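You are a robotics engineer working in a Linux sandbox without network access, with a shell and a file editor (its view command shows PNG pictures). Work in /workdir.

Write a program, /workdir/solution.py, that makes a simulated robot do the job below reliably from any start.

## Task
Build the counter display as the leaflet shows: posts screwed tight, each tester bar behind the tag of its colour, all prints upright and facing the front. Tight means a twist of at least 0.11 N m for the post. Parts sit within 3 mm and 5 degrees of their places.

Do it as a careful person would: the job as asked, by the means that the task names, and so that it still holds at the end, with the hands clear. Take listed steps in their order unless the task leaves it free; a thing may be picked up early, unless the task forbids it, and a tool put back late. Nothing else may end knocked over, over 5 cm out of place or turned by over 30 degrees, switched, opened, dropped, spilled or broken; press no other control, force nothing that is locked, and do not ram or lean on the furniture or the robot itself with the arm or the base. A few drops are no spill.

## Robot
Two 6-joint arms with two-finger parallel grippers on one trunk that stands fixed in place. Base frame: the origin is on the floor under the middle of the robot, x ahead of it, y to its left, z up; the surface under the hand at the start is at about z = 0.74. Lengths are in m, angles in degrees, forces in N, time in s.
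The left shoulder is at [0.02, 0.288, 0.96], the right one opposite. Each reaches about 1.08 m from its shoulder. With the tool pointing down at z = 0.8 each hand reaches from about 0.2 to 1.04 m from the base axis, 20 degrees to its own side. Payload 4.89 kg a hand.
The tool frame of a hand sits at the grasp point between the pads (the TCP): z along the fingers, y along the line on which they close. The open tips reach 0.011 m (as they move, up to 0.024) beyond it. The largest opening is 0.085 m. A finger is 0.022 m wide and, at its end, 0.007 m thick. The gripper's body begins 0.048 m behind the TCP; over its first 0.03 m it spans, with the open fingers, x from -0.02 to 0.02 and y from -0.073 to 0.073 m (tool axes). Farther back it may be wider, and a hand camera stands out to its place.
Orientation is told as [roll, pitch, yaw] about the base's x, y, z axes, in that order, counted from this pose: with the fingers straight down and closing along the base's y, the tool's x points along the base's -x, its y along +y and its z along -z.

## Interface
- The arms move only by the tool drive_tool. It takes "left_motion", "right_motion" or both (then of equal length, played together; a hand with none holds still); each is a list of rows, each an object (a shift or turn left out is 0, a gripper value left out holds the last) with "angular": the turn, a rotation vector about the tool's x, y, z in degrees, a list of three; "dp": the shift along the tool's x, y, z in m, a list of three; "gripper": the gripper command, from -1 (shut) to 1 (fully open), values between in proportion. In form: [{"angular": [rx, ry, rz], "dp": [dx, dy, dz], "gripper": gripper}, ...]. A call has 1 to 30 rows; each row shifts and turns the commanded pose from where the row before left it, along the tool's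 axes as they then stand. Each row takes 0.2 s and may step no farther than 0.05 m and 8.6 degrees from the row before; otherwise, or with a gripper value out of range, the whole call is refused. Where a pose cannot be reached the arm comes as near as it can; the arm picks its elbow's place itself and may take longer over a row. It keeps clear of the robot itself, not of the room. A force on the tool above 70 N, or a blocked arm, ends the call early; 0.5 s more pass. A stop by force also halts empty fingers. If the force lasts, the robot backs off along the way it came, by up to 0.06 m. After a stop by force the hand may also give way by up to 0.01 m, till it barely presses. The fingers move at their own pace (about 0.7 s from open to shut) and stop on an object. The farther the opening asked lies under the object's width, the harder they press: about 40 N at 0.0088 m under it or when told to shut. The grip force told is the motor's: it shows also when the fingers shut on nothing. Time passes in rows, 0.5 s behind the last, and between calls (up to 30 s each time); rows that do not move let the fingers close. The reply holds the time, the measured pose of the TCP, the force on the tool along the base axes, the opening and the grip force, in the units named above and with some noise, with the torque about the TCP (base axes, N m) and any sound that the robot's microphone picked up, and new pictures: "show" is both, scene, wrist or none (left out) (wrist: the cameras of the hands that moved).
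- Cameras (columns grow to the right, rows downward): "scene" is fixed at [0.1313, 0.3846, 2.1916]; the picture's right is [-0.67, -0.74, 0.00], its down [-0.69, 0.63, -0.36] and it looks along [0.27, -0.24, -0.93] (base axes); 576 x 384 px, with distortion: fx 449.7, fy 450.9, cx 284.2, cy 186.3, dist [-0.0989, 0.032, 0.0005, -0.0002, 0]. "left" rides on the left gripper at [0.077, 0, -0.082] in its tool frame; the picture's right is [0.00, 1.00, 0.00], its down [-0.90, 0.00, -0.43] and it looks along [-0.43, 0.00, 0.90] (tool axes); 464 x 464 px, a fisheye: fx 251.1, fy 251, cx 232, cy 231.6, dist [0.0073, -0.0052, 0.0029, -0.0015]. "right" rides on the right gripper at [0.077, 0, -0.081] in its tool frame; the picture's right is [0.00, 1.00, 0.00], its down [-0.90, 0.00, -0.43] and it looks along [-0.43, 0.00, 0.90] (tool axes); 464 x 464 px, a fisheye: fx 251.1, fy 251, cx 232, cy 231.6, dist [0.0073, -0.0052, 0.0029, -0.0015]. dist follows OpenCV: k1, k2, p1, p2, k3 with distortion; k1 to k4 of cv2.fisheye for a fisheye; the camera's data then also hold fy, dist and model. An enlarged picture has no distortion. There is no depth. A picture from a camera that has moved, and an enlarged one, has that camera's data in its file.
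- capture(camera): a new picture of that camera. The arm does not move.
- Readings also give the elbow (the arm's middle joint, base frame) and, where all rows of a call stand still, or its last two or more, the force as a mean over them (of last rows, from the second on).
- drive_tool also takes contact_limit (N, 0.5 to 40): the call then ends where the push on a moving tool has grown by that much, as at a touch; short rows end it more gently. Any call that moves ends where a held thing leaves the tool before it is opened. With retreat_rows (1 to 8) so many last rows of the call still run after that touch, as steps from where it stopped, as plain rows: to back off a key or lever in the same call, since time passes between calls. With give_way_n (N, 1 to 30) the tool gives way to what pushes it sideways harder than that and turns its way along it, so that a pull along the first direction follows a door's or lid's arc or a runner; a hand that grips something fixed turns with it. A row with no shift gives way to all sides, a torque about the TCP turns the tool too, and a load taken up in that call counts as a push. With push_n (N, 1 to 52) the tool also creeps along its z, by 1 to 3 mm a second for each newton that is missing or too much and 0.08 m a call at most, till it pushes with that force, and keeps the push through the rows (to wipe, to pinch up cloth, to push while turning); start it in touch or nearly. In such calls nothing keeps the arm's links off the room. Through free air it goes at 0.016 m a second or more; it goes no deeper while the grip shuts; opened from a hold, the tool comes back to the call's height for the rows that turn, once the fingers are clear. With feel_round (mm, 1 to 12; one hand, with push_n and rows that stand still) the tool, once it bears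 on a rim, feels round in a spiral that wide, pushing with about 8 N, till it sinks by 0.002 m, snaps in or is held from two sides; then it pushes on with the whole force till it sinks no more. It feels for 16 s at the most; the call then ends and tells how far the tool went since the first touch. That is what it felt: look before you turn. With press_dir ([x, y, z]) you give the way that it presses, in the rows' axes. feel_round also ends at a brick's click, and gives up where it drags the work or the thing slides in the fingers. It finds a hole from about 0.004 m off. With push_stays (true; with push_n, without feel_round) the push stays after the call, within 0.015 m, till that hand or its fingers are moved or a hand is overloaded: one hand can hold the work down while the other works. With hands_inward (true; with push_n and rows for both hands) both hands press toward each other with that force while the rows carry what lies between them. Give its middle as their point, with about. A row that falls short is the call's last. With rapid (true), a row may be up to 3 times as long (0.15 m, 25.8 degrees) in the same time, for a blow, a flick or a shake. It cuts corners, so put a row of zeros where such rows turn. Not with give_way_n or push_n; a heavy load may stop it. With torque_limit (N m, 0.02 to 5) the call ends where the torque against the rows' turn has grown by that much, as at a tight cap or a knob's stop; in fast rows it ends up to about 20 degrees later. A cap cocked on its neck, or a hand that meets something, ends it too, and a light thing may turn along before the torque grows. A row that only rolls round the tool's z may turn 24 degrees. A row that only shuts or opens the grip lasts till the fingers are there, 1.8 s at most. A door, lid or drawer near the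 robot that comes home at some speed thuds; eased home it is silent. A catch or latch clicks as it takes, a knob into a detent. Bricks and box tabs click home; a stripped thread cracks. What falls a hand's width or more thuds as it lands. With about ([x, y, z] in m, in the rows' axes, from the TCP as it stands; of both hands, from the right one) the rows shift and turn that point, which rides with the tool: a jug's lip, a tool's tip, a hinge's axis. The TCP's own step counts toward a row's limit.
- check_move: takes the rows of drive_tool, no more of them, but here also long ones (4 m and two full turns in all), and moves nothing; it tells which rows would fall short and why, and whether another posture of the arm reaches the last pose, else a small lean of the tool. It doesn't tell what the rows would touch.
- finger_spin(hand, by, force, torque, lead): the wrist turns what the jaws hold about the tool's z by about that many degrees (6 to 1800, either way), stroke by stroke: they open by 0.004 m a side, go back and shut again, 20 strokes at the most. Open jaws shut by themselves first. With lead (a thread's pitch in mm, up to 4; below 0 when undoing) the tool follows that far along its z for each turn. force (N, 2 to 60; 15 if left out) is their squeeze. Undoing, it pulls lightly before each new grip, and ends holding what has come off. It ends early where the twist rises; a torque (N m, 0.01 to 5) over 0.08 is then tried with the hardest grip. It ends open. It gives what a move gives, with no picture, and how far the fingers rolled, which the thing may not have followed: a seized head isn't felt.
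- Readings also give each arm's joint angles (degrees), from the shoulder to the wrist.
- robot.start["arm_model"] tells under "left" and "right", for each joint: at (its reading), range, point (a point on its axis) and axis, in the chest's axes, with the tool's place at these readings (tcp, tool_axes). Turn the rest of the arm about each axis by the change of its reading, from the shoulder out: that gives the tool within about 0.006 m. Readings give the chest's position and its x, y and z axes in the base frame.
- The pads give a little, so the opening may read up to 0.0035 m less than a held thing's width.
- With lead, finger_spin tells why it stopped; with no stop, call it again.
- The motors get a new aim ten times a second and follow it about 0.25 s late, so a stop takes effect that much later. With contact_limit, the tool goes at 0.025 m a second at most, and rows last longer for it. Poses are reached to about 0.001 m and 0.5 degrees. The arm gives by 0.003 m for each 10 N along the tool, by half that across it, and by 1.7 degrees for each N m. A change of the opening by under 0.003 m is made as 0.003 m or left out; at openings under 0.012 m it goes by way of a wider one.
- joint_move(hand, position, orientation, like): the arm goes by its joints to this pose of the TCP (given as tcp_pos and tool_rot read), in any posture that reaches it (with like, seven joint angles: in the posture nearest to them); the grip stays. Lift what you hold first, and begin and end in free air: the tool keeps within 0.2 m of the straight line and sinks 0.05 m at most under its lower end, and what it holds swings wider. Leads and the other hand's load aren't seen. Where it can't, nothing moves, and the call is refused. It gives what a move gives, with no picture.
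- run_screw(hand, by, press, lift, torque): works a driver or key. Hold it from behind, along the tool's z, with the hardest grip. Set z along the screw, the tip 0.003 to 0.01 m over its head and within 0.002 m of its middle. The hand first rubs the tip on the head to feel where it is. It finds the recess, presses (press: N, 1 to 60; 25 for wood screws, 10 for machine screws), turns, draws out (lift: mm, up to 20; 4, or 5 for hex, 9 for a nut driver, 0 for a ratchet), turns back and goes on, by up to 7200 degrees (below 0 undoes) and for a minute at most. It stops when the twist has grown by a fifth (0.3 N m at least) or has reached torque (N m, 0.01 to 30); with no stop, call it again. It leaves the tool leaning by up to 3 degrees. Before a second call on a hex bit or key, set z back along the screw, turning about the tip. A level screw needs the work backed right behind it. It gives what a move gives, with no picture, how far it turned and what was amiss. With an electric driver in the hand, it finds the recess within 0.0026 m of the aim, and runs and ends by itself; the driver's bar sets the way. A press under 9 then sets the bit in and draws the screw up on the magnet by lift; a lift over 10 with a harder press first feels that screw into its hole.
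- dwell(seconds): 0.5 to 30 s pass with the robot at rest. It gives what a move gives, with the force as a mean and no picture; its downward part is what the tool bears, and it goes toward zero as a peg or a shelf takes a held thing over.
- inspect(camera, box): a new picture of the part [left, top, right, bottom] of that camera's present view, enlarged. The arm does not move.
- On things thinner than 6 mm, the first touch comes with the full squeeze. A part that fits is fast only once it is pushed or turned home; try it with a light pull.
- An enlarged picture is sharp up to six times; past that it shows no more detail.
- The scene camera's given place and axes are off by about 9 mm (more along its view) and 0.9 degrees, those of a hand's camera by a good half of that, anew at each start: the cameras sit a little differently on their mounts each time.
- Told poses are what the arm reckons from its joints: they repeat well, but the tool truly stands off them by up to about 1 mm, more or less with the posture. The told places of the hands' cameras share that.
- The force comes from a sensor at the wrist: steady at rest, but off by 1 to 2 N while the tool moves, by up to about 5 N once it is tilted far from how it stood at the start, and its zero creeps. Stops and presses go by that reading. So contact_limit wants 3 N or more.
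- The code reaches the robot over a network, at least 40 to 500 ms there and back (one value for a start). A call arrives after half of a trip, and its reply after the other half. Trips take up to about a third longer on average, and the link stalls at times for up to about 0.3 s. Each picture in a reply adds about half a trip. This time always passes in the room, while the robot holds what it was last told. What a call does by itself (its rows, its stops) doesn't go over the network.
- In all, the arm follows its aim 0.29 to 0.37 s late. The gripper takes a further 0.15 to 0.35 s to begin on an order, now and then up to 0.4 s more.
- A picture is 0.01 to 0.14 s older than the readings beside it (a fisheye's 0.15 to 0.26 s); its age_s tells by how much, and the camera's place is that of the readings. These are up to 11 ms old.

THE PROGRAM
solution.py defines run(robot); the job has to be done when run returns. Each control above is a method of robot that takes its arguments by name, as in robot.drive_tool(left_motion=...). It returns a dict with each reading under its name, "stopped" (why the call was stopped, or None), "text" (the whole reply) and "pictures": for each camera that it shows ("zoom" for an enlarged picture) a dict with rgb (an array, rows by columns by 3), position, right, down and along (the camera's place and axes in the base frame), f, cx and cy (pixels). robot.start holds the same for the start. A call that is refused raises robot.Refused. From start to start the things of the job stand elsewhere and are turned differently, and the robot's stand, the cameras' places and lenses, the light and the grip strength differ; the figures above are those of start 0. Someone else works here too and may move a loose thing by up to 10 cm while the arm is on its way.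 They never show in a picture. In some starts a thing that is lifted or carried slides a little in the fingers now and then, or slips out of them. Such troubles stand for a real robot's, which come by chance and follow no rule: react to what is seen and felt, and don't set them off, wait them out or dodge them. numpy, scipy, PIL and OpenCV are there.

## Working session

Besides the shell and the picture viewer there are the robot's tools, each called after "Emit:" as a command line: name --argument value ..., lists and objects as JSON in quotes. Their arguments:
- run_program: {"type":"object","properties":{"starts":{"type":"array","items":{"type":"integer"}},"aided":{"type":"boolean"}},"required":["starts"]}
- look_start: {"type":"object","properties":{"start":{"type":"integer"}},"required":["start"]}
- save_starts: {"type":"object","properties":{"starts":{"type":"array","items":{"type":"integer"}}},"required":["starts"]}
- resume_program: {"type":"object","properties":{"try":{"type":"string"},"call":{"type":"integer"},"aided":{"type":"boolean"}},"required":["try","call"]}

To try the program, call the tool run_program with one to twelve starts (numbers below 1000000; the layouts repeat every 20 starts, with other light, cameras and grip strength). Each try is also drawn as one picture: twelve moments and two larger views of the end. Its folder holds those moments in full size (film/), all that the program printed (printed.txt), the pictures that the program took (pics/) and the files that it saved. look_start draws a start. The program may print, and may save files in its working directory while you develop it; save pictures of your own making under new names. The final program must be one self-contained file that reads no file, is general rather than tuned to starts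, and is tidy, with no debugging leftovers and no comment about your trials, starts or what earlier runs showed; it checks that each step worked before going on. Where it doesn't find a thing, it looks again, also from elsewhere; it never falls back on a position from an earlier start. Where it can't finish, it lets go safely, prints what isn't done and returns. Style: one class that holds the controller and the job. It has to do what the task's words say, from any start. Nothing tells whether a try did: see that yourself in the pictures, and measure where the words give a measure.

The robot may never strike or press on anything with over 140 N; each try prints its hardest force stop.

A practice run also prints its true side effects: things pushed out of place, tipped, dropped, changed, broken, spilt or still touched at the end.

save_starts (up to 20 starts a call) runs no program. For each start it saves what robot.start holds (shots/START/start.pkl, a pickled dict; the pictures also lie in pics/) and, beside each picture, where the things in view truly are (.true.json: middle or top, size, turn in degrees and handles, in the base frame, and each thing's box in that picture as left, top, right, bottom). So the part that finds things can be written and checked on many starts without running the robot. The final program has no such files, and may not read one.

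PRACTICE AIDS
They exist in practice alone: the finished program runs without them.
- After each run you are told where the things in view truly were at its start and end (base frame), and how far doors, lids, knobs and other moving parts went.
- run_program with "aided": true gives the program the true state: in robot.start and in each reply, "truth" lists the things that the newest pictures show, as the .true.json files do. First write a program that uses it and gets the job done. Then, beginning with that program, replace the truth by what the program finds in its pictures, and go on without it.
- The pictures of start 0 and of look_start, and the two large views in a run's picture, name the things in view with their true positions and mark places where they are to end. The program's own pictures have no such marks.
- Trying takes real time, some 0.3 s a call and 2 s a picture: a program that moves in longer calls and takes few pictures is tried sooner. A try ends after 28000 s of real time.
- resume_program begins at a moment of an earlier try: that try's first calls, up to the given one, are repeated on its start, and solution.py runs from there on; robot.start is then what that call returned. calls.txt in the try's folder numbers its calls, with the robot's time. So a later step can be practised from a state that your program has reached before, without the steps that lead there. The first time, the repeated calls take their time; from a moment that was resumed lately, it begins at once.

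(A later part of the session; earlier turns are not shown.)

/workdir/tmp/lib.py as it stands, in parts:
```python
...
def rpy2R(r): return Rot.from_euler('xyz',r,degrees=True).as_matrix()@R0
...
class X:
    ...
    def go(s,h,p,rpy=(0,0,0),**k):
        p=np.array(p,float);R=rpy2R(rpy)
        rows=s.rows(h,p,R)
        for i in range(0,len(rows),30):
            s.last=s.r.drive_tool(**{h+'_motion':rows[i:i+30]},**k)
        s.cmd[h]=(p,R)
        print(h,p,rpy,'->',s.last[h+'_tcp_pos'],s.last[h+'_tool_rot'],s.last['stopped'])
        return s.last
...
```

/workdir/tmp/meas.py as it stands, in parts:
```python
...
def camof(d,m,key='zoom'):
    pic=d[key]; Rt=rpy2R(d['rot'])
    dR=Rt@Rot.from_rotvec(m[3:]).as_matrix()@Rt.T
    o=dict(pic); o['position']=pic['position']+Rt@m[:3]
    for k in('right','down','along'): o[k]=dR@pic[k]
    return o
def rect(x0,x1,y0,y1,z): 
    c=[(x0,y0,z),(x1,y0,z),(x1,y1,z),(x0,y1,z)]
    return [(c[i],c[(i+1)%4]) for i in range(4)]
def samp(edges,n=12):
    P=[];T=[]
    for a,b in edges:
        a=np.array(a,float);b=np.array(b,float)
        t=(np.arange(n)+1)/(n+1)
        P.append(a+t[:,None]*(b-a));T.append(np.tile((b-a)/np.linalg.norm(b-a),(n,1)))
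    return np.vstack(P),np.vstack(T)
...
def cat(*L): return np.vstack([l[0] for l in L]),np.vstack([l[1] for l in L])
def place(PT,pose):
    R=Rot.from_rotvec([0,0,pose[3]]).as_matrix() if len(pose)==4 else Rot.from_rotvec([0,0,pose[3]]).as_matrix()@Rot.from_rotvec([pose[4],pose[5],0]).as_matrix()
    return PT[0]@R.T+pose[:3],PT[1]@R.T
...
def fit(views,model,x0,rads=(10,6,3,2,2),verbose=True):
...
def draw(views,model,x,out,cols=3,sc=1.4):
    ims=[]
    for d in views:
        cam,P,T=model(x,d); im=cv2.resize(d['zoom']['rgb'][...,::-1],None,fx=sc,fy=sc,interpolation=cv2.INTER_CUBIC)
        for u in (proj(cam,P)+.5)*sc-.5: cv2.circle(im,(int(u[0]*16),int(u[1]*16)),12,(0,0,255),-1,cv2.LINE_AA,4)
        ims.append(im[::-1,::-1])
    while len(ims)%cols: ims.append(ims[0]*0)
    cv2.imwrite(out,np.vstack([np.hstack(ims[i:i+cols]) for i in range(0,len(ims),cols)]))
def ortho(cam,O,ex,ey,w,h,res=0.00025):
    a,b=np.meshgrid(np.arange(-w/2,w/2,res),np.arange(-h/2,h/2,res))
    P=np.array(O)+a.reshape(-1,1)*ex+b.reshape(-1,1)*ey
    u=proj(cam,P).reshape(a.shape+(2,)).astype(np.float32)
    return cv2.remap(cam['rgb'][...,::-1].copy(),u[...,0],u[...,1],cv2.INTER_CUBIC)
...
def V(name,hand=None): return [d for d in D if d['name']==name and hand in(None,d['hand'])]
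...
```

```bash
cd /workdir; cat > tmp/m2.py <<'E'
from meas import *
out={}
VV=V('base')
def model(x,d):
    a,b,y,w=x[16:20]
    m=x[:6] if d['hand']=='left' else x[6:12]
    return (camof(d,m),)+place(cat(samp(rect(-.104,.104,-.155,.155,0),30),samp(rect(a,b,y-w,y+w,0)+rect(a,b,-y-w,-y+w,0),10)),x[12:16])
x=fit(VV,model,[-.0014,.0006,-.0065,-.004,.011,-.003]+[0]*6+[.593,.03,.758,0,-.0885,.0445,.136,.0055],(14,10,6,4,3,2,2))
print(x*1000)
pickle.dump(x,open('tmp/mount0.pkl','wb'))
for d in VV:
    def m2(y,d): 
        z=x.copy(); z[12:16]=y; return model(z,d)
    print(d['hand'],d['rot'],fit([d],m2,x[12:16],(3,2),False)*1000)
draw(VV[6:],model,x,'tmp/a.png',2)
E
python3 tmp/m2.py
```

```text
n 2010 med 0.105 inl 0.9
[ -1.59   0.74  -7.21  -3.75  12.09  -3.11   8.34   0.4   -4.91   2.05   1.92  -0.01 592.77  29.54 757.5   -2.46 -88.62  44.5  141.44   0.  ]
left [0.0, 0.0, 0.0] [592.8   29.57 757.45  -2.29]
left [-0.1, 0.0, 80.1] [592.79  29.53 757.6   -2.14]
left [-0.2, 0.0, -80.1] [592.65  29.54 757.35  -2.9 ]
left [0.0, -25.2, 0.1] [592.75  29.51 757.4   -3.18]
left [24.8, 0.0, -0.1] [592.7   29.53 757.7   -2.37]
left [-0.2, 19.8, -150.3] [592.67  29.44 757.43  -2.06]
right [0.0, 0.0, 0.0] [592.73  29.56 757.45  -2.24]
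right [0.0, 0.0, 80.0] [594.46  29.55 757.81  -2.42]
right [0.1, -0.1, -80.1] [592.86  30.86 757.86  -2.24]
right [-0.1, -25.0, -0.1] [593.02  29.5  757.46  -2.85]
```

```bash
cd /workdir; cat > tmp/m3.py <<'E'
from meas import *
VV=V('base')
def model(x,d):
    m=x[:6] if d['hand']=='left' else x[6:12]
    return (camof(d,m),)+place(cat(samp(rect(-.104,.104,-.155,.155,0),30),samp(rect(-.0885,.0445,.1305,.1415,0)+rect(-.0885,.0445,-.1305,-.1415,0),10)),x[12:16])
best=None
for dx in(0,.008):
  for dz in(0,-.006):
    x=fit(VV,model,[-.0014,.0006,-.0065,-.004,.011,-.003]+[dx,0,dz,0,0,0]+[.5927,.0295,.7575,0],(6,4,3,2,2))
    print(x*1000)
pickle.dump(x,open('tmp/mount0.pkl','wb'))
for d in VV[6:]:
    def m2(y,d): 
        z=x.copy(); z[12:16]=y; return model(z,d)
    print(d['hand'],d['rot'],fit([d],m2,x[12:16],(3,2),False)*1000)
M={'left':x[:6],'right':x[6:12]}
def grid(im,res,w,h,step=0.01):
    for k in np.arange(-20,21):
        u=int(round((k*step+w/2)/res));v=int(round((k*step+h/2)/res))
        cv2.line(im,(u,0),(u,8),(0,0,255));cv2.line(im,(0,v),(8,v),(0,0,255))
        if k%2==0: cv2.putText(im,str(k*10),(u-8,20),0,.35,(0,255,255));cv2.putText(im,str(k*10),(10,v+4),0,.35,(0,255,255))
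    return im
def axes(a): a=np.radians(a); return np.array([np.cos(a),np.sin(a),0]),np.array([-np.sin(a),np.cos(a),0])
o=[]
d=V('shelf')[1]; ex,ey=axes(-1); o.append(grid(ortho(camof(d,M['left']),[.56,.355,.766],ex,ey,.32,.08),.00025,.32,.08))
d=V('header')[0]; ex,ey=axes(-102); o.append(grid(ortho(camof(d,M['right']),[.787,-.341,.752],ex,ey,.32,.08),.00025,.32,.08))
d=V('cheek')[3]; ex,ey=axes(-1); o.append(grid(ortho(camof(d,M['left']),[.558,.276,.80],ex,np.array([0,0,-1]),.32,.12),.00025,.32,.12))
d=V('base')[0]; ex,ey=axes(-90); o.append(grid(ortho(camof(d,M['left']),[.593+.06,.0295,.7575],ex,ey,.32,.1),.00025,.32,.1))
cv2.imwrite('tmp/a.png',np.vstack(o))
E
python3 tmp/m3.py
```

```text
n 1724 med 0.12 inl 0.86
[ -1.41   0.54  -7.08  -4.04  11.67  -4.37 -10.85 -14.2   -1.1  -38.4   36.45 -10.92 592.71  29.52 757.39  -1.2 ]
n 1674 med 0.102 inl 0.87
[ -1.35   0.5   -7.07  -4.11  11.54  -4.39  -3.31  -1.68  -2.98  -0.27   7.91  -0.99 592.69  29.5  757.39  -1.2 ]
n 2013 med 0.114 inl 0.89
[ -1.63   0.73  -7.28  -3.76  12.26  -3.21   8.49   0.44  -4.93   2.12   1.61  -0.2  592.74  29.53 757.58  -2.33]
n 2013 med 0.114 inl 0.89
[ -1.63   0.72  -7.28  -3.77  12.26  -3.21   8.49   0.44  -4.93   2.13   1.62  -0.2  592.74  29.53 757.58  -2.33]
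right [0.0, 0.0, 0.0] [592.68  29.57 757.52  -1.89]
right [0.0, 0.0, 80.0] [594.41  29.55 757.89  -2.12]
right [0.1, -0.1, -80.1] [592.82  30.86 757.92  -2.2 ]
right [-0.1, -25.0, -0.1] [592.94  29.49 757.57  -2.61]
```

View /workdir/tmp/a.png

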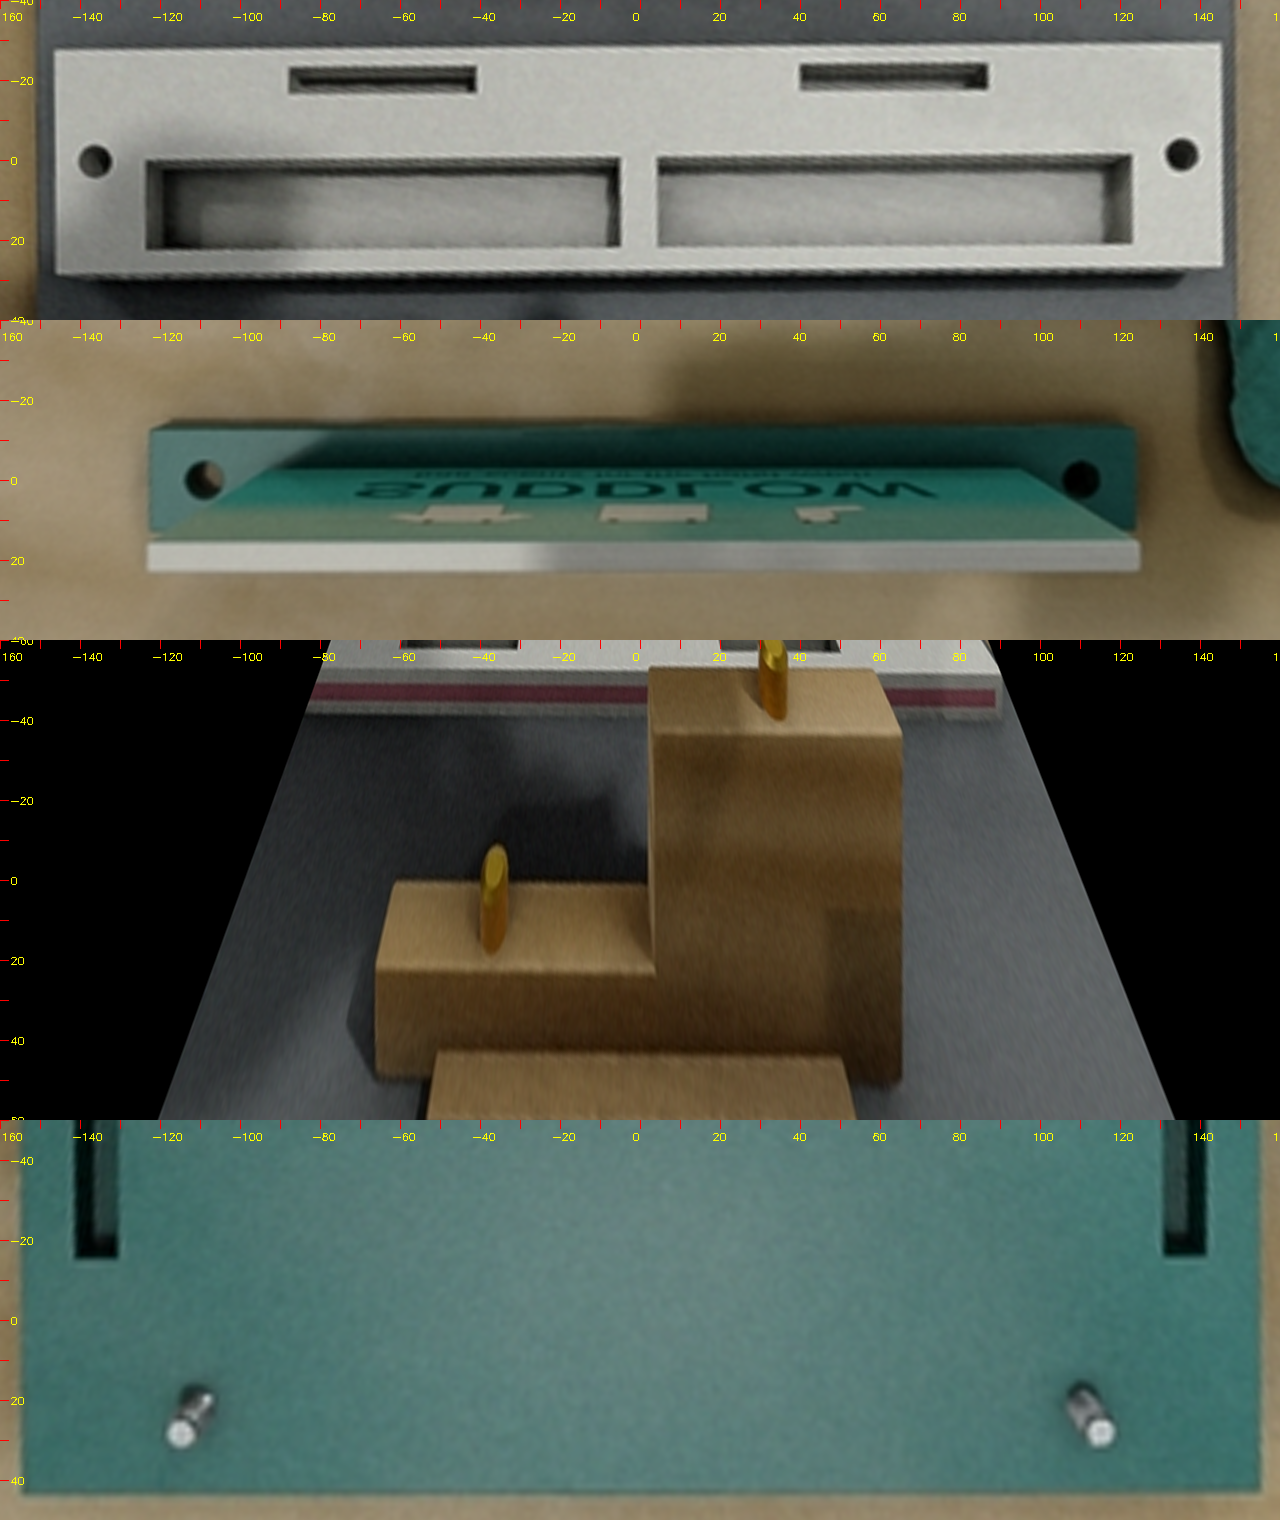

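```bash
cd /workdir; cat tmp/lib.py > solution.py; cat >> solution.py <<'E'
def run(robot):
    x=X(robot)
    def pr(t,r): print(t,r['clock'],r['left_tcp_pos'],r['left_tool_rot'],r['left_force'],r['left_grip_width'],r['stopped'])
    r=x.go('left',[0.6,0.03,0.9],(0,0,90)); pr('go',r); print(r['text'])
    for i in range(3): pr('zero',robot.drive_tool(left_motion=[{}]))
    pr('dwell',robot.dwell(seconds=1))
    for i in range(3): pr('x+.2',robot.drive_tool(left_motion=[{'dp':[.0002,0,0]}]))
    for i in range(3): pr('x-.2',robot.drive_tool(left_motion=[{'dp':[-.0002,0,0]}]))
    for i in range(3): pr('y+.3',robot.drive_tool(left_motion=[{'dp':[0,.0003,0]}]))
    for i in range(3): pr('y-.3',robot.drive_tool(left_motion=[{'dp':[0,-.0003,0]}]))
    for i in range(3): pr('rz+.1',robot.drive_tool(left_motion=[{'angular':[0,0,.1]}]))
    for i in range(3): pr('rz-.1',robot.drive_tool(left_motion=[{'angular':[0,0,-.1]}]))
    for i in range(3): pr('ry+.1',robot.drive_tool(left_motion=[{'angular':[0,.1,0]}]))
    for i in range(3): pr('ry-.1',robot.drive_tool(left_motion=[{'angular':[0,-.1,0]}]))
    for i in range(2):
        pr('down',robot.drive_tool(left_motion=[{'dp':[0,0,.01]}]*3))
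        pr('up',robot.drive_tool(left_motion=[{'dp':[0,0,-.01]}]*3))
    for g in(0,-.5,-.8,-1):
        pr('g%s'%g,robot.drive_tool(left_motion=[{'gripper':g}]))
    pr('down',robot.drive_tool(left_motion=[{'dp':[0,0,.035]}]*3))
    r=robot.drive_tool(left_motion=[{'dp':[0,0,.002]}]*15,contact_limit=4);pr('touch',r);print(r['text'])
    for i in range(2): pr('zero',robot.drive_tool(left_motion=[{}]*2))
    for i in range(6): pr('up.5',robot.drive_tool(left_motion=[{'dp':[0,0,-.0005]},{},{}]))
    pr('up',robot.drive_tool(left_motion=[{'dp':[0,0,-.03]}]*2))
    print(robot.check_move(left_motion=[{'dp':[0,0.5,0]}]))
    print(robot.check_move(left_motion=[{'dp':[0,0.05,0]}]))
    print([k for k in r], [a for a in dir(robot) if a[0]!='_'])
E
```

```text
(no output)
```

Emit:
run_program --starts '[0]' --aided true

```text
start 0: the program ran to its end; ended at 57 s after 50 calls; force stops 0; side effects: none; picture: runs/006_start0/film.png
truly, at the start (base frame, m): stepped cheek middle [0.558, 0.281, 0.801], turned -91.0 degrees; stepped cheek middle [0.557, 0.234, 0.801], turned -91.0 degrees; display shelf middle [0.512, 0.472, 0.757], turned -176.0 degrees; tester soap bar middle [0.501, -0.224, 0.78], turned -89.0 degrees; scent tag middle [0.614, -0.324, 0.763], turned -89.0 degrees; tester soap bar middle [0.613, -0.223, 0.78], turned -89.0 degrees; scent tag middle [0.502, -0.325, 0.763], turned -89.0 degrees; display shelf middle [0.56, 0.355, 0.757], turned -1.0 degrees; tester soap bar middle [0.557, -0.224, 0.78], turned -89.0 degrees; scent tag middle [0.446, -0.326, 0.763], turned -89.0 degrees; tester soap bar middle [0.445, -0.225, 0.78], turned -89.0 degrees; scent tag middle [0.558, -0.325, 0.763], turned -89.0 degrees; header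 sign middle [0.787, -0.341, 0.785], turned -102.0 degrees; post middle [0.462, -0.393, 0.851], turned 91.0 degrees; post middle [0.542, -0.392, 0.851], turned 91.0 degrees; display base middle [0.593, 0.03, 0.756], turned -90.0 degrees
truly, at the end (base frame, m): stepped cheek middle [0.558, 0.281, 0.801], turned -91.0 degrees; stepped cheek middle [0.557, 0.234, 0.801], turned -91.0 degrees; display shelf middle [0.512, 0.472, 0.757], turned -176.0 degrees; tester soap bar middle [0.501, -0.224, 0.78], turned -89.0 degrees; scent tag middle [0.614, -0.324, 0.763], turned -89.0 degrees; tester soap bar middle [0.613, -0.223, 0.78], turned -89.0 degrees; scent tag middle [0.502, -0.325, 0.763], turned -89.0 degrees; display shelf middle [0.56, 0.355, 0.757], turned -1.0 degrees; tester soap bar middle [0.557, -0.224, 0.78], turned -89.0 degrees; scent tag middle [0.446, -0.326, 0.763], turned -89.0 degrees; tester soap bar middle [0.445, -0.225, 0.78], turned -89.0 degrees; scent tag middle [0.558, -0.325, 0.763], turned -89.0 degrees; header sign middle [0.787, -0.341, 0.785], turned -102.0 degrees; post middle [0.462, -0.393, 0.851], turned 91.0 degrees; post middle [0.542, -0.392, 0.851], turned 91.0 degrees; display base middle [0.593, 0.03, 0.756], turned -90.0 degrees
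]}, {'name': 'display shelf', 'centre': [0.512, 0.472, 0.757], 'size': [0.292, 0.056, 0.018], 'yaw': -176.0, 'tilt': 0, 'foot_top_z': [0.748, 0.766]}, {'name': 'tester soap bar', 'centre': [0.501, -0.224, 0.78], 'size': [0.115, 0.061, 0.021], 'yaw': -89.0, 'tilt': 90, 'foot_top_z': [0.75, 0.811]}, {'name': 'scent tag', 'centre': [0.614, -0.324, 0.763], 'size': [0.046, 0.006, 0.027], 'yaw': -89.0, 'tilt': 0, 'foot_top_z': [0.75, 0.777]}, {'name': 'tester soap bar', 'centre': [0.613, -0.223, 0.78], 'size': [0.115, 0.061, 0.021], 'yaw': -89.0, 'tilt': 90, 'foot_top_z': [0.75, 0.811]}, {'name': 'scent tag', 'centre': [0.502, -0.325, 0.763], 'size': [0.046, 0.006, 0.027], 'yaw': -89.0, 'tilt': 0, 'foot_top_z': [0.75, 0.777]}, {'name': 'display shelf', 'centre': [0.56, 0.355, 0.757], 'size': [0.292, 0.056, 0.018], 'yaw': -1.0, 'tilt': 0, 'foot_top_z': [0.748, 0.766]}, {'name': 'tester soap bar', 'centre': [0.557, -0.224, 0.78], 'size': [0.115, 0.061, 0.021], 'yaw': -89.0, 'tilt': 90, 'foot_top_z': [0.75, 0.811]}, {'name': 'scent tag', 'centre': [0.446, -0.326, 0.763], 'size': [0.046, 0.006, 0.027], 'yaw': -89.0, 'tilt': 0, 'foot_top_z': [0.75, 0.777]}, {'name': 'tester soap bar', 'centre': [0.445, -0.225, 0.78], 'size': [0.115, 0.061, 0.021], 'yaw': -89.0, 'tilt': 90, 'foot_top_z': [0.75, 0.811]}, {'name': 'scent tag', 'centre': [0.558, -0.325, 0.763], 'size': [0.046, 0.006, 0.027], 'yaw': -89.0, 'tilt': 0, 'foot_top_z': [0.75, 0.777]}, {'name': 'header sign', 'centre': [0.787, -0.341, 0.785], 'size': [0.248, 0.026, 0.091], 'yaw': -102.0, 'tilt': 0, 'foot_top_z': [0.74, 0.831]}, {'name': 'post', 'centre': [0.462, -0.393, 0.851], 'size': [0.022, 0.022, 0.206], 'yaw': 91.0, 'tilt': 0, 'foot_top_z': [0.748, 0.954]}, {'name': 'post', 'centre': [0.542, -0.392, 0.851], 'size': [0.022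, 0.022, 0.206], 'yaw': 91.0, 'tilt': 0, 'foot_top_z': [0.748, 0.954]}, {'name': 'display base', 'centre': [0.593, 0.03, 0.756], 'size': [0.31, 0.208, 0.032], 'yaw': -90.0, 'tilt': 0, 'foot_top_z': [0.74, 0.772]}], 'pictures': {}}
['stopped', 'text', 'clock', 'left_tcp_pos', 'left_tool_rot', 'left_force', 'left_torque', 'left_grip_width', 'left_finger_force', 'left_joint angles', 'left_elbow', 'right_tcp_pos', 'right_tool_rot', 'right_force', 'right_torque', 'right_grip_width', 'right_finger_force', 'right_joint angles', 'right_elbow', "left joints allow a turn about the tool's z of", 'chest position', 'chest axes', 'stopped in row 9 (left hand)', 'truth', 'pictures'] ['Refused', 'start']
```

```bash
cd /workdir; head -c 5500 runs/006_start0/printed.txt
```

```text
left [0.6  0.03 0.9 ] (0, 0, 90) -> [0.5998, 0.0298, 0.9009] [0.0, 0.1, 90.0] None
go 3.3 [0.5998, 0.0298, 0.9009] [0.0, 0.1, 90.0] [-0.1, 0.4, 0.7] 0.0853 None
clock: 3.3
left_tcp_pos: [0.5998, 0.0298, 0.9009]
left_tool_rot: [0.0, 0.1, 90.0]
left_force: [-0.1, 0.4, 0.7]
left_torque: [-0.06, -0.02, 0.01]
left_grip_width: 0.0853
left_finger_force: 0.1
left_joint angles: [24.2, 29.3, 0.0, 89.3, 118.7, 89.9, 114.2]
left_elbow: [0.2469, 0.3281, 1.3299]
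right_tcp_pos: [0.5936, -0.397, 1.0389]
right_tool_rot: [0.0, 0.0, 0.0]
right_force: [-0.2, 0.4, 0.3]
right_torque: [-0.04, -0.04, 0.01]
right_grip_width: 0.0853
right_finger_force: 0.0
right_joint angles: [-12.1, 5.2, 0.0, 99.9, 105.1, 90.0, -12.1]
right_elbow: [0.099, -0.421, 1.3831]
left joints allow a turn about the tool's z of: [290.0, -60.0]
chest position: [-0.0, 0.0001, 0.96]
chest axes: [[1.0, 0.0, 0.0], [0.0, 1.0, 0.0], [0.0, 0.0, 1.0]]
zero 4.2 [0.5998, 0.0299, 0.901] [0.0, 0.1, 90.0] [-0.1, 0.5, 0.6] 0.0853 None
zero 5.2 [0.5998, 0.0299, 0.901] [0.0, 0.1, 90.0] [-0.3, 0.6, 0.3] 0.0853 None
zero 6.1 [0.5998, 0.0299, 0.901] [0.0, 0.1, 90.0] [-0.2, 0.5, 0.3] 0.0853 None
dwell 7.7 [0.5998, 0.0299, 0.901] [0.0, 0.1, 90.0] [-0.3, 0.7, 0.2] 0.0853 None
x+.2 8.7 [0.5998, 0.0299, 0.901] [0.0, 0.1, 90.0] [-0.1, 0.5, 0.4] 0.0853 None
x+.2 9.6 [0.5998, 0.0299, 0.901] [0.0, 0.1, 90.0] [-0.1, 0.5, 0.5] 0.0853 None
x+.2 10.6 [0.5998, 0.0299, 0.901] [0.0, 0.1, 90.0] [0.1, 0.6, 0.4] 0.0853 None
x-.2 11.5 [0.5998, 0.0299, 0.901] [0.0, 0.1, 90.0] [-0.2, 0.6, 0.3] 0.0853 None
x-.2 12.6 [0.5998, 0.0299, 0.901] [0.0, 0.1, 90.0] [0.0, 0.5, 0.4] 0.0853 None
x-.2 13.6 [0.5998, 0.0299, 0.901] [0.0, 0.1, 90.0] [-0.1, 0.7, 0.3] 0.0853 None
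y+.3 14.5 [0.5998, 0.0299, 0.901] [0.0, 0.1, 90.0] [-0.1, 0.6, 0.4] 0.0853 None
y+.3 15.4 [0.5998, 0.0299, 0.901] [0.0, 0.1, 90.0] [0.1, 0.6, 0.4] 0.0853 None
y+.3 16.4 [0.5992, 0.0306, 0.9006] [0.0, 0.1, 90.0] [0.1, 0.5, 0.5] 0.0853 None
y-.3 17.3 [0.5993, 0.0307, 0.9007] [0.0, 0.1, 90.0] [0.0, 0.5, 0.3] 0.0853 None
y-.3 18.2 [0.6001, 0.0297, 0.9007] [0.0, 0.1, 90.0] [-0.3, 0.6, 0.6] 0.0853 None
y-.3 19.2 [0.6, 0.0298, 0.9007] [0.0, 0.1, 90.0] [-0.2, 0.4, 0.4] 0.0853 None
rz+.1 20.1 [0.6, 0.0298, 0.9007] [0.0, 0.1, 90.0] [-0.2, 0.4, 0.2] 0.0853 None
rz+.1 21.1 [0.6, 0.0298, 0.9007] [0.0, 0.1, 90.0] [-0.1, 0.5, 0.5] 0.0853 None
rz+.1 22.0 [0.6, 0.0298, 0.9007] [0.0, 0.1, 89.5] [-0.2, 0.3, 0.1] 0.0853 None
rz-.1 22.9 [0.6, 0.0298, 0.9007] [0.0, 0.1, 89.5] [0.0, 0.4, 0.0] 0.0853 None
rz-.1 23.9 [0.6, 0.0298, 0.9007] [0.0, 0.1, 90.0] [-0.5, 0.7, 0.2] 0.0853 None
rz-.1 24.8 [0.6, 0.0298, 0.9007] [0.0, 0.1, 90.0] [0.0, 0.4, 0.3] 0.0853 None
ry+.1 25.7 [0.6, 0.0298, 0.9007] [0.0, 0.1, 90.0] [-0.3, 0.7, 0.2] 0.0853 None
ry+.1 26.7 [0.6, 0.0298, 0.9007] [0.0, 0.1, 90.0] [-0.3, 0.6, 0.3] 0.0853 None
ry+.1 27.6 [0.6, 0.0298, 0.9007] [0.0, 0.1, 90.0] [-0.3, 0.7, -0.1] 0.0853 None
ry-.1 28.5 [0.6, 0.0298, 0.9007] [0.0, 0.1, 90.0] [-0.5, 0.7, -0.1] 0.0853 None
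ry-.1 29.5 [0.6, 0.0298, 0.9007] [0.0, 0.1, 90.0] [-0.2, 0.7, 0.0] 0.0853 None
ry-.1 30.4 [0.6, 0.0298, 0.9007] [0.0, 0.1, 90.0] [-0.1, 0.6, 0.0] 0.0853 None
down 31.8 [0.5999, 0.0299, 0.8701] [0.0, 0.1, 90.0] [-0.2, 0.5, 0.6] 0.0853 None
up 33.1 [0.5999, 0.03, 0.9002] [0.0, 0.1, 90.0] [-0.1, 0.1, 0.0] 0.0853 None
down 34.5 [0.6002, 0.0299, 0.8703] [0.0, 0.1, 90.0] [-0.1, 0.3, 0.3] 0.0853 None
up 35.8 [0.6002, 0.0295, 0.9001] [0.0, 0.1, 90.0] [-0.5, -0.1, -0.2] 0.0853 None
g0 37.3 [0.6002, 0.0294, 0.9001] [0.0, 0.1, 90.0] [-0.3, -0.2, -0.2] 0.0424 None
g-0.5 38.6 [0.6002, 0.0294, 0.9001] [0.0, 0.1, 90.0] [-0.5, -0.1, -0.4] 0.0216 None
g-0.8 40.0 [0.6002, 0.0294, 0.9001] [0.0, 0.1, 90.0] [-0.4, -0.1, -0.5] 0.0092 None
g-1 41.3 [0.6002, 0.0294, 0.9001] [0.0, 0.1, 90.0] [-0.6, -0.2, -0.3] 0.0 None
down 42.7 [0.6, 0.0298, 0.7952] [0.1, 0.1, 90.0] [0.3, 0.7, 0.5] 0.0 None
touch 45.1 [0.6004, 0.0294, 0.7818] [0.0, 0.1, 90.0] [0.6, 0.4, 1.0] 0.0 stopped in row 9 (left hand): the force on the tool changed by as much as was asked; the commanded pose now lies on the row's line, as far along as the tool got
clock: 45.1
left_tcp_pos: [0.6004, 0.0294, 0.7818]
left_tool_rot: [0.0, 0.1, 90.0]
left_force: [0.6, 0.4, 1.0]
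left_torque: [-0.07, 0.1, 0.03]
left_grip_width: 0.0
left_finger_force: 30.0
left_joint angles: [24.2, 38.8, 0.0, 94.3, 133.1, 89.9, 114.2]
left_elbow: [0.2998, 0.304, 1.2909]
right_tcp_pos: [0.5936, -0.3971, 1.0389]
right_tool_rot: [0.0, 0.0, 0.0]
right_force: [-0.5, 0.6, 0.2]
right_torque: [-0.08, -0.08, -0.01]
right_grip_width: 0.0853
right_finger_force: 0.0
right_joint angles: [-12.1, 5.2, 0.0, 99.9, 105.1, 90.0, -12.1]
right_elbow: [0.099, -0.421, 1.3831]
left joints allow a turn about the tool's z of: [290.0, -60.0]
chest position: [-0.0, 0.0001, 0.96]
chest axes: [[1.0, 0.0, 0.0], [0.0, 1.0, 0.0], [0.0, 0.0, 1.0]]
stopped in row 9 (left hand): the force on the tool changed by as much as was asked; the commanded pose now lies on the row's line, as far along as the tool got
zero 46.2 [0.6005, 0.0294, 0.7818] [0.0, 0.1, 90.0] [0.7, 0.5, 0.8] 0.0 None
zero 47.4 [0.6005, 0.0294, 0.7818] [0.0, 0.1, 90.0] [0.7, 0.5, 0.7] 0.0 None
up.5 48.7 [0.6005, 0.0294, 0.7818] [0.0, 0.1, 90.0] [0.8, 0.6, 0.8] 0.0 None
up.5 50.0 [0.6004, 0.0297, 0.7829] [0.0, 0.1, 90.0] [0.2, 0.0, 0.4] 0.0 None
up.5 51.4 [0.6004, 0.0297, 0.7829] [0.0, 0.1, 90.0] [0.0, 0.0, 0.1] 0.0 None
up.5 52.7 [0.6005, 0.0297, 0.7837] [0.0, 0.1, 90.0] [0.3, 0.3, -0.4] 0.0 None
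up.5 54.1 [0.6005, 0.0297, 0.7836] [0.0, 0.1, 90.0] [0.2,
```

```bash
cd /workdir; cat tmp/lib.py > solution.py; cat >> solution.py <<'E'
def run(robot):
    x=X(robot); rng=np.random.default_rng(0); log=[]
    np.set_printoptions(precision=1,suppress=True,linewidth=200)
    def mv(p,rpy,step,ang,tail=0,**k):
        p=np.array(p,float);R=rpy2R(rpy)
        rows=x.rows('left',p,R,step,ang)+[{}]*tail
        r=robot.drive_tool(left_motion=[{a:[float(c) for c in b] for a,b in w.items()} for w in rows],**k); x.cmd['left']=(p,R)
        return np.r_[(np.array(r['left_tcp_pos'])-p)*1000,(np.array(r['left_tool_rot'])-rpy)*10]
    c=np.array([0.6,0.1,0.92])
    mv(c,(0,0,60),.04,7)
    for name,amp,a,step,ang,k in(('big',.03,10,.04,7,{}),('slow',.005,1,.0005,.1,{}),('mid',.005,1,.04,7,{}),('cl',.005,1,.002,7,{'contact_limit':10})):
        E=[mv(c+rng.uniform(-amp,amp,3),np.array([0,0,60+rng.uniform(-a,a)]),step,ang,**k) for i in range(8)]
        print(name);print(np.array(E).T); mv(c,(0,0,60),.04,7)
    print('ramp y');print(np.array([mv(c+[0,i*.0002,0],(0,0,60),.04,7)+[0,i*.2,0,0,0,0] for i in range(16)]).T)
    mv(c,(0,0,60),.04,7)
    print('ramp yaw');print(np.array([mv(c,(0,0,60+i*.1),.04,7)+[0,0,0,0,0,i] for i in range(16)]).T)
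    mv(c,(0,0,60),.04,7)
    print('descend');print(np.array([mv(c-[0,0,i*.002],(0,0,60),.04,7) for i in range(12)]).T)
E
```

```text
(no output)
```

Emit:
run_program --starts '[0]' --aided true

```text
start 0: the program ran to its end; ended at 108 s after 83 calls; force stops 0; side effects: none; picture: runs/007_start0/film.png
truly, at the start (base frame, m): stepped cheek middle [0.558, 0.281, 0.801], turned -91.0 degrees; stepped cheek middle [0.557, 0.234, 0.801], turned -91.0 degrees; display shelf middle [0.512, 0.472, 0.757], turned -176.0 degrees; tester soap bar middle [0.501, -0.224, 0.78], turned -89.0 degrees; scent tag middle [0.614, -0.324, 0.763], turned -89.0 degrees; tester soap bar middle [0.613, -0.223, 0.78], turned -89.0 degrees; scent tag middle [0.502, -0.325, 0.763], turned -89.0 degrees; display shelf middle [0.56, 0.355, 0.757], turned -1.0 degrees; tester soap bar middle [0.557, -0.224, 0.78], turned -89.0 degrees; scent tag middle [0.446, -0.326, 0.763], turned -89.0 degrees; tester soap bar middle [0.445, -0.225, 0.78], turned -89.0 degrees; scent tag middle [0.558, -0.325, 0.763], turned -89.0 degrees; header sign middle [0.787, -0.341, 0.785], turned -102.0 degrees; post middle [0.462, -0.393, 0.851], turned 91.0 degrees; post middle [0.542, -0.392, 0.851], turned 91.0 degrees; display base middle [0.593, 0.03, 0.756], turned -90.0 degrees
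truly, at the end (base frame, m): stepped cheek middle [0.558, 0.281, 0.801], turned -91.0 degrees; stepped cheek middle [0.557, 0.234, 0.801], turned -91.0 degrees; display shelf middle [0.512, 0.472, 0.757], turned -176.0 degrees; tester soap bar middle [0.501, -0.224, 0.78], turned -89.0 degrees; scent tag middle [0.614, -0.324, 0.763], turned -89.0 degrees; tester soap bar middle [0.613, -0.223, 0.78], turned -89.0 degrees; scent tag middle [0.502, -0.325, 0.763], turned -89.0 degrees; display shelf middle [0.56, 0.355, 0.757], turned -1.0 degrees; tester soap bar middle [0.557, -0.224, 0.78], turned -89.0 degrees; scent tag middle [0.446, -0.326, 0.763], turned -89.0 degrees; tester soap bar middle [0.445, -0.225, 0.78], turned -89.0 degrees; scent tag middle [0.558, -0.325, 0.763], turned -89.0 degrees; header sign middle [0.787, -0.341, 0.785], turned -102.0 degrees; post middle [0.462, -0.393, 0.851], turned 91.0 degrees; post middle [0.542, -0.392, 0.851], turned 91.0 degrees; display base middle [0.593, 0.03, 0.756], turned -90.0 degrees
big
[[-0.4 -0.1  0.3 -0.1  0.6  0.6 -0.4  0.2]
 [ 0.2  0.1  0.8 -0.3  0.3  0.1  0.5  0.1]
 [-0.4 -0.1  0.1 -0.1  0.  -0.4  0.2 -0.1]
 [ 0.  -2.  -3.   0.  -2.   1.   2.   1. ]
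 [ 0.   1.   0.   0.   1.  -2.   0.   1. ]
 [ 0.7 -1.9 -1.5  0.9 -0.5  1.6 -0.2 -0.8]]
slow
[[ 0.2  0.1  1.2  1.3  0.7 -0.3 -0.5 -0. ]
 [-0.   0.8  0.3 -0.  -0.2  0.7  0.4  1. ]
 [-0.2 -1.3 -0.1  0.4  0.3  0.  -1.3 -1.1]
 [ 1.   1.   1.   1.   1.   1.   1.   1. ]
 [ 0.   0.   0.   0.   0.   0.   0.   0. ]
 [ 3.8  2.8  3.2  2.5  0.2  2.   4.  -1.6]]
mid
[[-0.7 -0.5 -0.3 -0.3 -0.7 -0.2 -0.1 -0.3]
 [ 0.4  0.7  0.7  1.   0.4  1.3  0.8  0.8]
 [-0.9 -1.3 -1.  -1.2 -0.7 -1.5 -1.4 -0.9]
 [ 1.   1.   1.   1.   1.   1.   1.   1. ]
 [ 0.   0.   0.   0.   0.   0.   0.   0. ]
 [ 1.2  1.5  1.5  0.8 -0.7  1.4  0.6  0.9]]
cl
[[ 0.5 -0.1 -0.3 -0.2 -0.2 -0.6 -0.3 -0.9]
 [ 0.8  0.6  0.9  1.2  0.6  0.2  0.4  0.5]
 [-0.6 -0.9 -1.2 -0.3 -1.1 -0.6 -1.3 -1.4]
 [ 1.   1.   1.   0.   1.   1.   0.   0. ]
 [ 0.   0.   0.   0.   0.   0.   0.   0. ]
 [-1.4  1.5  1.4  1.4  1.7  1.7  1.8  1.5]]
ramp y
[[-0.4 -0.4 -0.4 -0.4 -0.4 -0.4  0.3  0.3 -0.6 -0.6 -0.6  0.2  0.2  0.2  0.2 -0.5]
 [ 1.3  1.3  1.3  1.3  1.3  1.3  1.8  1.7  2.3  2.3  2.3  3.1  3.1  3.1  3.1  3.9]
 [-0.6 -0.6 -0.6 -0.6 -0.6 -0.6 -0.8 -0.8 -0.4 -0.5 -0.5 -0.7 -0.7 -0.7 -0.7 -0.4]
 [ 0.   0.   0.   0.   0.   0.   0.   0.   0.   0.   0.   0.   0.   0.   0.   0. ]
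 [ 0.   0.   0.   0.   0.   0.   0.   0.   0.   0.   0.   0.   0.   0.   0.   0. ]
 [ 1.   1.   1.   1.   1.   1.   1.   1.   1.   1.   1.   1.   1.   1.   1.   1. ]]
ramp yaw
[[-0.6 -0.6 -0.6 -0.7 -0.6 -0.7 -0.7 -0.7 -0.7 -0.7 -0.7 -0.7 -0.7 -0.7 -0.7 -0.7]
 [ 0.9  0.9  0.9  0.9  0.9  0.8  0.9  0.9  0.8  0.9  0.8  0.8  0.8  0.8  0.8  0.8]
 [-1.7 -1.7 -1.7 -1.7 -1.7 -1.7 -1.7 -1.7 -1.7 -1.7 -1.7 -1.7 -1.7 -1.7 -1.7 -1.7]
 [ 0.   0.   0.   0.   0.   0.   0.   0.   0.   0.   0.   0.   0.   0.   0.   0. ]
 [ 0.   0.   0.   0.   0.   0.   0.   0.   0.   0.   0.   0.   0.   0.   0.   0. ]
 [ 1.   1.   1.   1.   1.   6.   6.   6.   6.   6.  12.  11.  11.  11.  11.  16. ]]
descend
[[-0.7 -0.5 -0.4 -0.4 -0.5 -0.4 -0.7 -0.6 -0.8 -0.7 -0.4 -0.7]
 [ 0.8  0.8  0.8  0.8  0.7  0.8  0.8  0.9  0.9  0.8  0.8  0.8]
 [-1.6 -0.7 -0.7 -0.7 -0.6 -0.8 -0.9 -0.9 -0.8 -0.8 -0.9 -0.9]
 [ 1.   1.   1.   0.   0.   1.   1.   1.   1.   1.   1.   1. ]
 [ 0.   0.   0.   0.   0.   0.   0.   0.   0.   0.   0.   0. ]
 [ 0.   0.   0.   0.   0.   0.   0.   0.   0.   0.   0.   0. ]]
```

```bash
cd /workdir; head -c 1500 runs/007_start0/printed.txt
```

```text
big
[[-0.4 -0.1  0.3 -0.1  0.6  0.6 -0.4  0.2]
 [ 0.2  0.1  0.8 -0.3  0.3  0.1  0.5  0.1]
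 [-0.4 -0.1  0.1 -0.1  0.  -0.4  0.2 -0.1]
 [ 0.  -2.  -3.   0.  -2.   1.   2.   1. ]
 [ 0.   1.   0.   0.   1.  -2.   0.   1. ]
 [ 0.7 -1.9 -1.5  0.9 -0.5  1.6 -0.2 -0.8]]
slow
[[ 0.2  0.1  1.2  1.3  0.7 -0.3 -0.5 -0. ]
 [-0.   0.8  0.3 -0.  -0.2  0.7  0.4  1. ]
 [-0.2 -1.3 -0.1  0.4  0.3  0.  -1.3 -1.1]
 [ 1.   1.   1.   1.   1.   1.   1.   1. ]
 [ 0.   0.   0.   0.   0.   0.   0.   0. ]
 [ 3.8  2.8  3.2  2.5  0.2  2.   4.  -1.6]]
mid
[[-0.7 -0.5 -0.3 -0.3 -0.7 -0.2 -0.1 -0.3]
 [ 0.4  0.7  0.7  1.   0.4  1.3  0.8  0.8]
 [-0.9 -1.3 -1.  -1.2 -0.7 -1.5 -1.4 -0.9]
 [ 1.   1.   1.   1.   1.   1.   1.   1. ]
 [ 0.   0.   0.   0.   0.   0.   0.   0. ]
 [ 1.2  1.5  1.5  0.8 -0.7  1.4  0.6  0.9]]
cl
[[ 0.5 -0.1 -0.3 -0.2 -0.2 -0.6 -0.3 -0.9]
 [ 0.8  0.6  0.9  1.2  0.6  0.2  0.4  0.5]
 [-0.6 -0.9 -1.2 -0.3 -1.1 -0.6 -1.3 -1.4]
 [ 1.   1.   1.   0.   1.   1.   0.   0. ]
 [ 0.   0.   0.   0.   0.   0.   0.   0. ]
 [-1.4  1.5  1.4  1.4  1.7  1.7  1.8  1.5]]
ramp y
[[-0.4 -0.4 -0.4 -0.4 -0.4 -0.4  0.3  0.3 -0.6 -0.6 -0.6  0.2  0.2  0.2  0.2 -0.5]
 [ 1.3  1.3  1.3  1.3  1.3  1.3  1.8  1.7  2.3  2.3  2.3  3.1  3.1  3.1  3.1  3.9]
 [-0.6 -0.6 -0.6 -0.6 -0.6 -0.6 -0.8 -0.8 -0.4 -0.5 -0.5 -0.7 -0.7 -0.7 -0.7 -0.4]
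 [ 0.   0.   0.   0.   0.   0.   0.   0.   0.   0.   0.   0.   0.   0.   0.   0. ]
 [ 0.   0.   0.   0.   0.   0.   0.   0.   0.   0.   0.   0.   0.   0.   0.   0. ]
 [ 1.   1.   1.   1.   1. 
```

```bash
cd /workdir; cat tmp/lib.py > solution.py; cat >> solution.py <<'E'
def run(robot):
    x=X(robot); rng=np.random.default_rng(0); log=[]
    np.set_printoptions(precision=1,suppress=True,linewidth=200)
    def err(r,p,rpy): return np.r_[(np.array(r['left_tcp_pos'])-p)*1000,(np.array(r['left_tool_rot'])-rpy)*10]
    def mv(pts,step=.04,ang=7,**k):
        rows=[]
        for p,rpy in pts:
            p=np.array(p,float);R=rpy2R(rpy)
            rows+=x.rows('left',p,R,step,ang); x.cmd['left']=(p,R)
        return robot.drive_tool(left_motion=[{a:[float(c) for c in b] for a,b in w.items()} for w in rows],**k)
    c=np.array([0.6,0.1,0.92]); o=np.array([0,0,90.])
    print(err(mv([(c,o)]),c,o))
    for d in(.00004,.00014):
        for sg in(1,-1):
            print(d,sg,err(robot.drive_tool(left_motion=[{'dp':[0,0,d*sg],'angular':[0,0,d*sg*1000]}]*30),c,o))
    for w,a in(([.004,.004,.004],[0,0,2]),([0,0,.01],[0,0,0]),([0,0,.01],[0,0,2])):
        print('wiggle',w,a)
        E=[]
        for i in range(10):
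            p=c+[0,max(0,i-2)*.0002,0]; oo=o+[0,0,max(0,i-2)*.1]
            E.append(err(mv([(p+w,oo+a),(p+w,oo+a),(p,oo)]),p,oo))
        print(np.array(E).T)
    for step in(.001,.002,.004):
        mv([(c+[.004,.004,.004],o+[0,0,2]),(c,o)])
        print('desc',step);print(np.array([err(mv([(c-[0,0,i*.008],o)],step,contact_limit=8),c-[0,0,i*.008],o) for i in range(6)]).T)
E
```

```text
(no output)
```

Emit:
run_program --starts '[0]' --aided true

```text
start 0: the program ran to its end; ended at 105 s after 56 calls; force stops 0; side effects: none; picture: runs/008_start0/film.png
truly, at the start (base frame, m): stepped cheek middle [0.558, 0.281, 0.801], turned -91.0 degrees; stepped cheek middle [0.557, 0.234, 0.801], turned -91.0 degrees; display shelf middle [0.512, 0.472, 0.757], turned -176.0 degrees; tester soap bar middle [0.501, -0.224, 0.78], turned -89.0 degrees; scent tag middle [0.614, -0.324, 0.763], turned -89.0 degrees; tester soap bar middle [0.613, -0.223, 0.78], turned -89.0 degrees; scent tag middle [0.502, -0.325, 0.763], turned -89.0 degrees; display shelf middle [0.56, 0.355, 0.757], turned -1.0 degrees; tester soap bar middle [0.557, -0.224, 0.78], turned -89.0 degrees; scent tag middle [0.446, -0.326, 0.763], turned -89.0 degrees; tester soap bar middle [0.445, -0.225, 0.78], turned -89.0 degrees; scent tag middle [0.558, -0.325, 0.763], turned -89.0 degrees; header sign middle [0.787, -0.341, 0.785], turned -102.0 degrees; post middle [0.462, -0.393, 0.851], turned 91.0 degrees; post middle [0.542, -0.392, 0.851], turned 91.0 degrees; display base middle [0.593, 0.03, 0.756], turned -90.0 degrees
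truly, at the end (base frame, m): stepped cheek middle [0.558, 0.281, 0.801], turned -91.0 degrees; stepped cheek middle [0.557, 0.234, 0.801], turned -91.0 degrees; display shelf middle [0.512, 0.472, 0.757], turned -176.0 degrees; tester soap bar middle [0.501, -0.224, 0.78], turned -89.0 degrees; scent tag middle [0.614, -0.324, 0.763], turned -89.0 degrees; tester soap bar middle [0.613, -0.223, 0.78], turned -89.0 degrees; scent tag middle [0.502, -0.325, 0.763], turned -89.0 degrees; display shelf middle [0.56, 0.355, 0.757], turned -1.0 degrees; tester soap bar middle [0.557, -0.224, 0.78], turned -89.0 degrees; scent tag middle [0.446, -0.326, 0.763], turned -89.0 degrees; tester soap bar middle [0.445, -0.225, 0.78], turned -89.0 degrees; scent tag middle [0.558, -0.325, 0.763], turned -89.0 degrees; header sign middle [0.787, -0.341, 0.785], turned -102.0 degrees; post middle [0.462, -0.393, 0.851], turned 91.0 degrees; post middle [0.542, -0.392, 0.851], turned 91.0 degrees; display base middle [0.593, 0.03, 0.756], turned -90.0 degrees
[-0.1  0.1  0.2 -1.   2.  -1. ]
4e-05 1 [ -0.2   0.1   0.2  -1.    1.  -11. ]
4e-05 -1 [-0.2  0.1  0.1 -1.   1.  -1. ]
0.00014 1 [ -0.2   0.2  -3.3   0.    1.  -42. ]
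0.00014 -1 [-0.3  0.  -0.3  0.   2.  -1. ]
wiggle [0.004, 0.004, 0.004] [0, 0, 2]
[[-0.3 -0.1 -0.2 -0.3  0.   0.4  0.2 -0.5  0.  -0.5]
 [ 0.   0.2  0.1 -0.2  0.   0.1 -0.3  0.4 -0.2  0.4]
 [-0.5 -0.2 -0.3 -0.5 -0.3 -0.1  0.1  0.3 -0.1  0.1]
 [ 0.   0.  -1.   0.   0.   0.   1.   0.   0.   0. ]
 [ 2.   2.   2.   2.   2.   3.   2.   3.   3.   3. ]
 [ 2.   2.  -2.   1.  -2.   2.   2.   1.   0.   1. ]]
wiggle [0, 0, 0.01] [0, 0, 0]
[[-0.3 -0.3 -0.4 -0.5 -0.4  0.1  0.2 -0.1 -0.2 -0.3]
 [ 0.2  0.1  0.1 -0.  -0.1  0.4  0.1  0.2 -0.  -0.2]
 [ 0.3  0.2 -0.1 -0.6 -0.1 -0.3 -0.2  0.4  0.   0. ]
 [ 3.   3.   3.   3.   3.   3.   3.   3.   3.   3. ]
 [ 0.   0.   0.   0.   0.   0.   0.   0.   0.   1. ]
 [-2.  -1.  -1.  -2.  -3.   1.   0.  -1.  -2.   2. ]]
wiggle [0, 0, 0.01] [0, 0, 2]
[[-0.2 -0.2 -0.2 -0.3 -0.4 -0.4 -0.2 -0.2 -0.6 -0.5]
 [-0.1 -0.1 -0.1 -0.4  0.3 -0.   0.3  0.1  0.2  0. ]
 [ 0.1  0.1  0.2  0.2  0.1  0.4  0.  -0.1 -0.2 -0.1]
 [ 2.   2.   1.   0.  -1.  -1.  -1.  -1.  -1.  -1. ]
 [ 1.   1.   1.   2.   2.   1.   1.   1.   1.   1. ]
 [-2.   2.  -1.   1.   1.  -1.   1.   1.  -1.   0. ]]
desc 0.001
[[-0.2  0.3 -0.4 -0.3 -0.2 -0.1]
 [ 0.2  0.   0.1  0.4  0.  -0.2]
 [-0.4 -0.4 -0.4 -1.   0.  -0.3]
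 [-1.  -1.  -1.  -1.  -1.  -1. ]
 [ 1.   1.   1.   1.   1.   1. ]
 [ 1.   1.   1.   1.   1.   1. ]]
desc 0.002
[[-0.5 -0.4 -0.6 -0.6 -0.2 -0.1]
 [ 0.1 -0.2 -0.2 -0.1  0.3 -0.1]
 [-0.2 -0.2 -0.2 -1.  -0.8 -0.6]
 [ 0.   0.   0.   0.   0.   0. ]
 [-1.  -1.  -1.  -1.  -1.  -1. ]
 [ 0.   0.   0.   0.   0.   0. ]]
desc 0.004
[[-0.2  0.2 -0.3 -0.1 -0.1 -0.3]
 [ 0.6  0.4  0.3  0.4  0.3  0. ]
 [-0.4 -0.4 -0.9 -0.6 -0.8 -1.1]
 [-2.  -2.  -2.  -2.  -2.  -2. ]
 [ 0.   0.   0.   0.   0.   0. ]
 [ 0.   0.   0.   0.   0.   0. ]]
```

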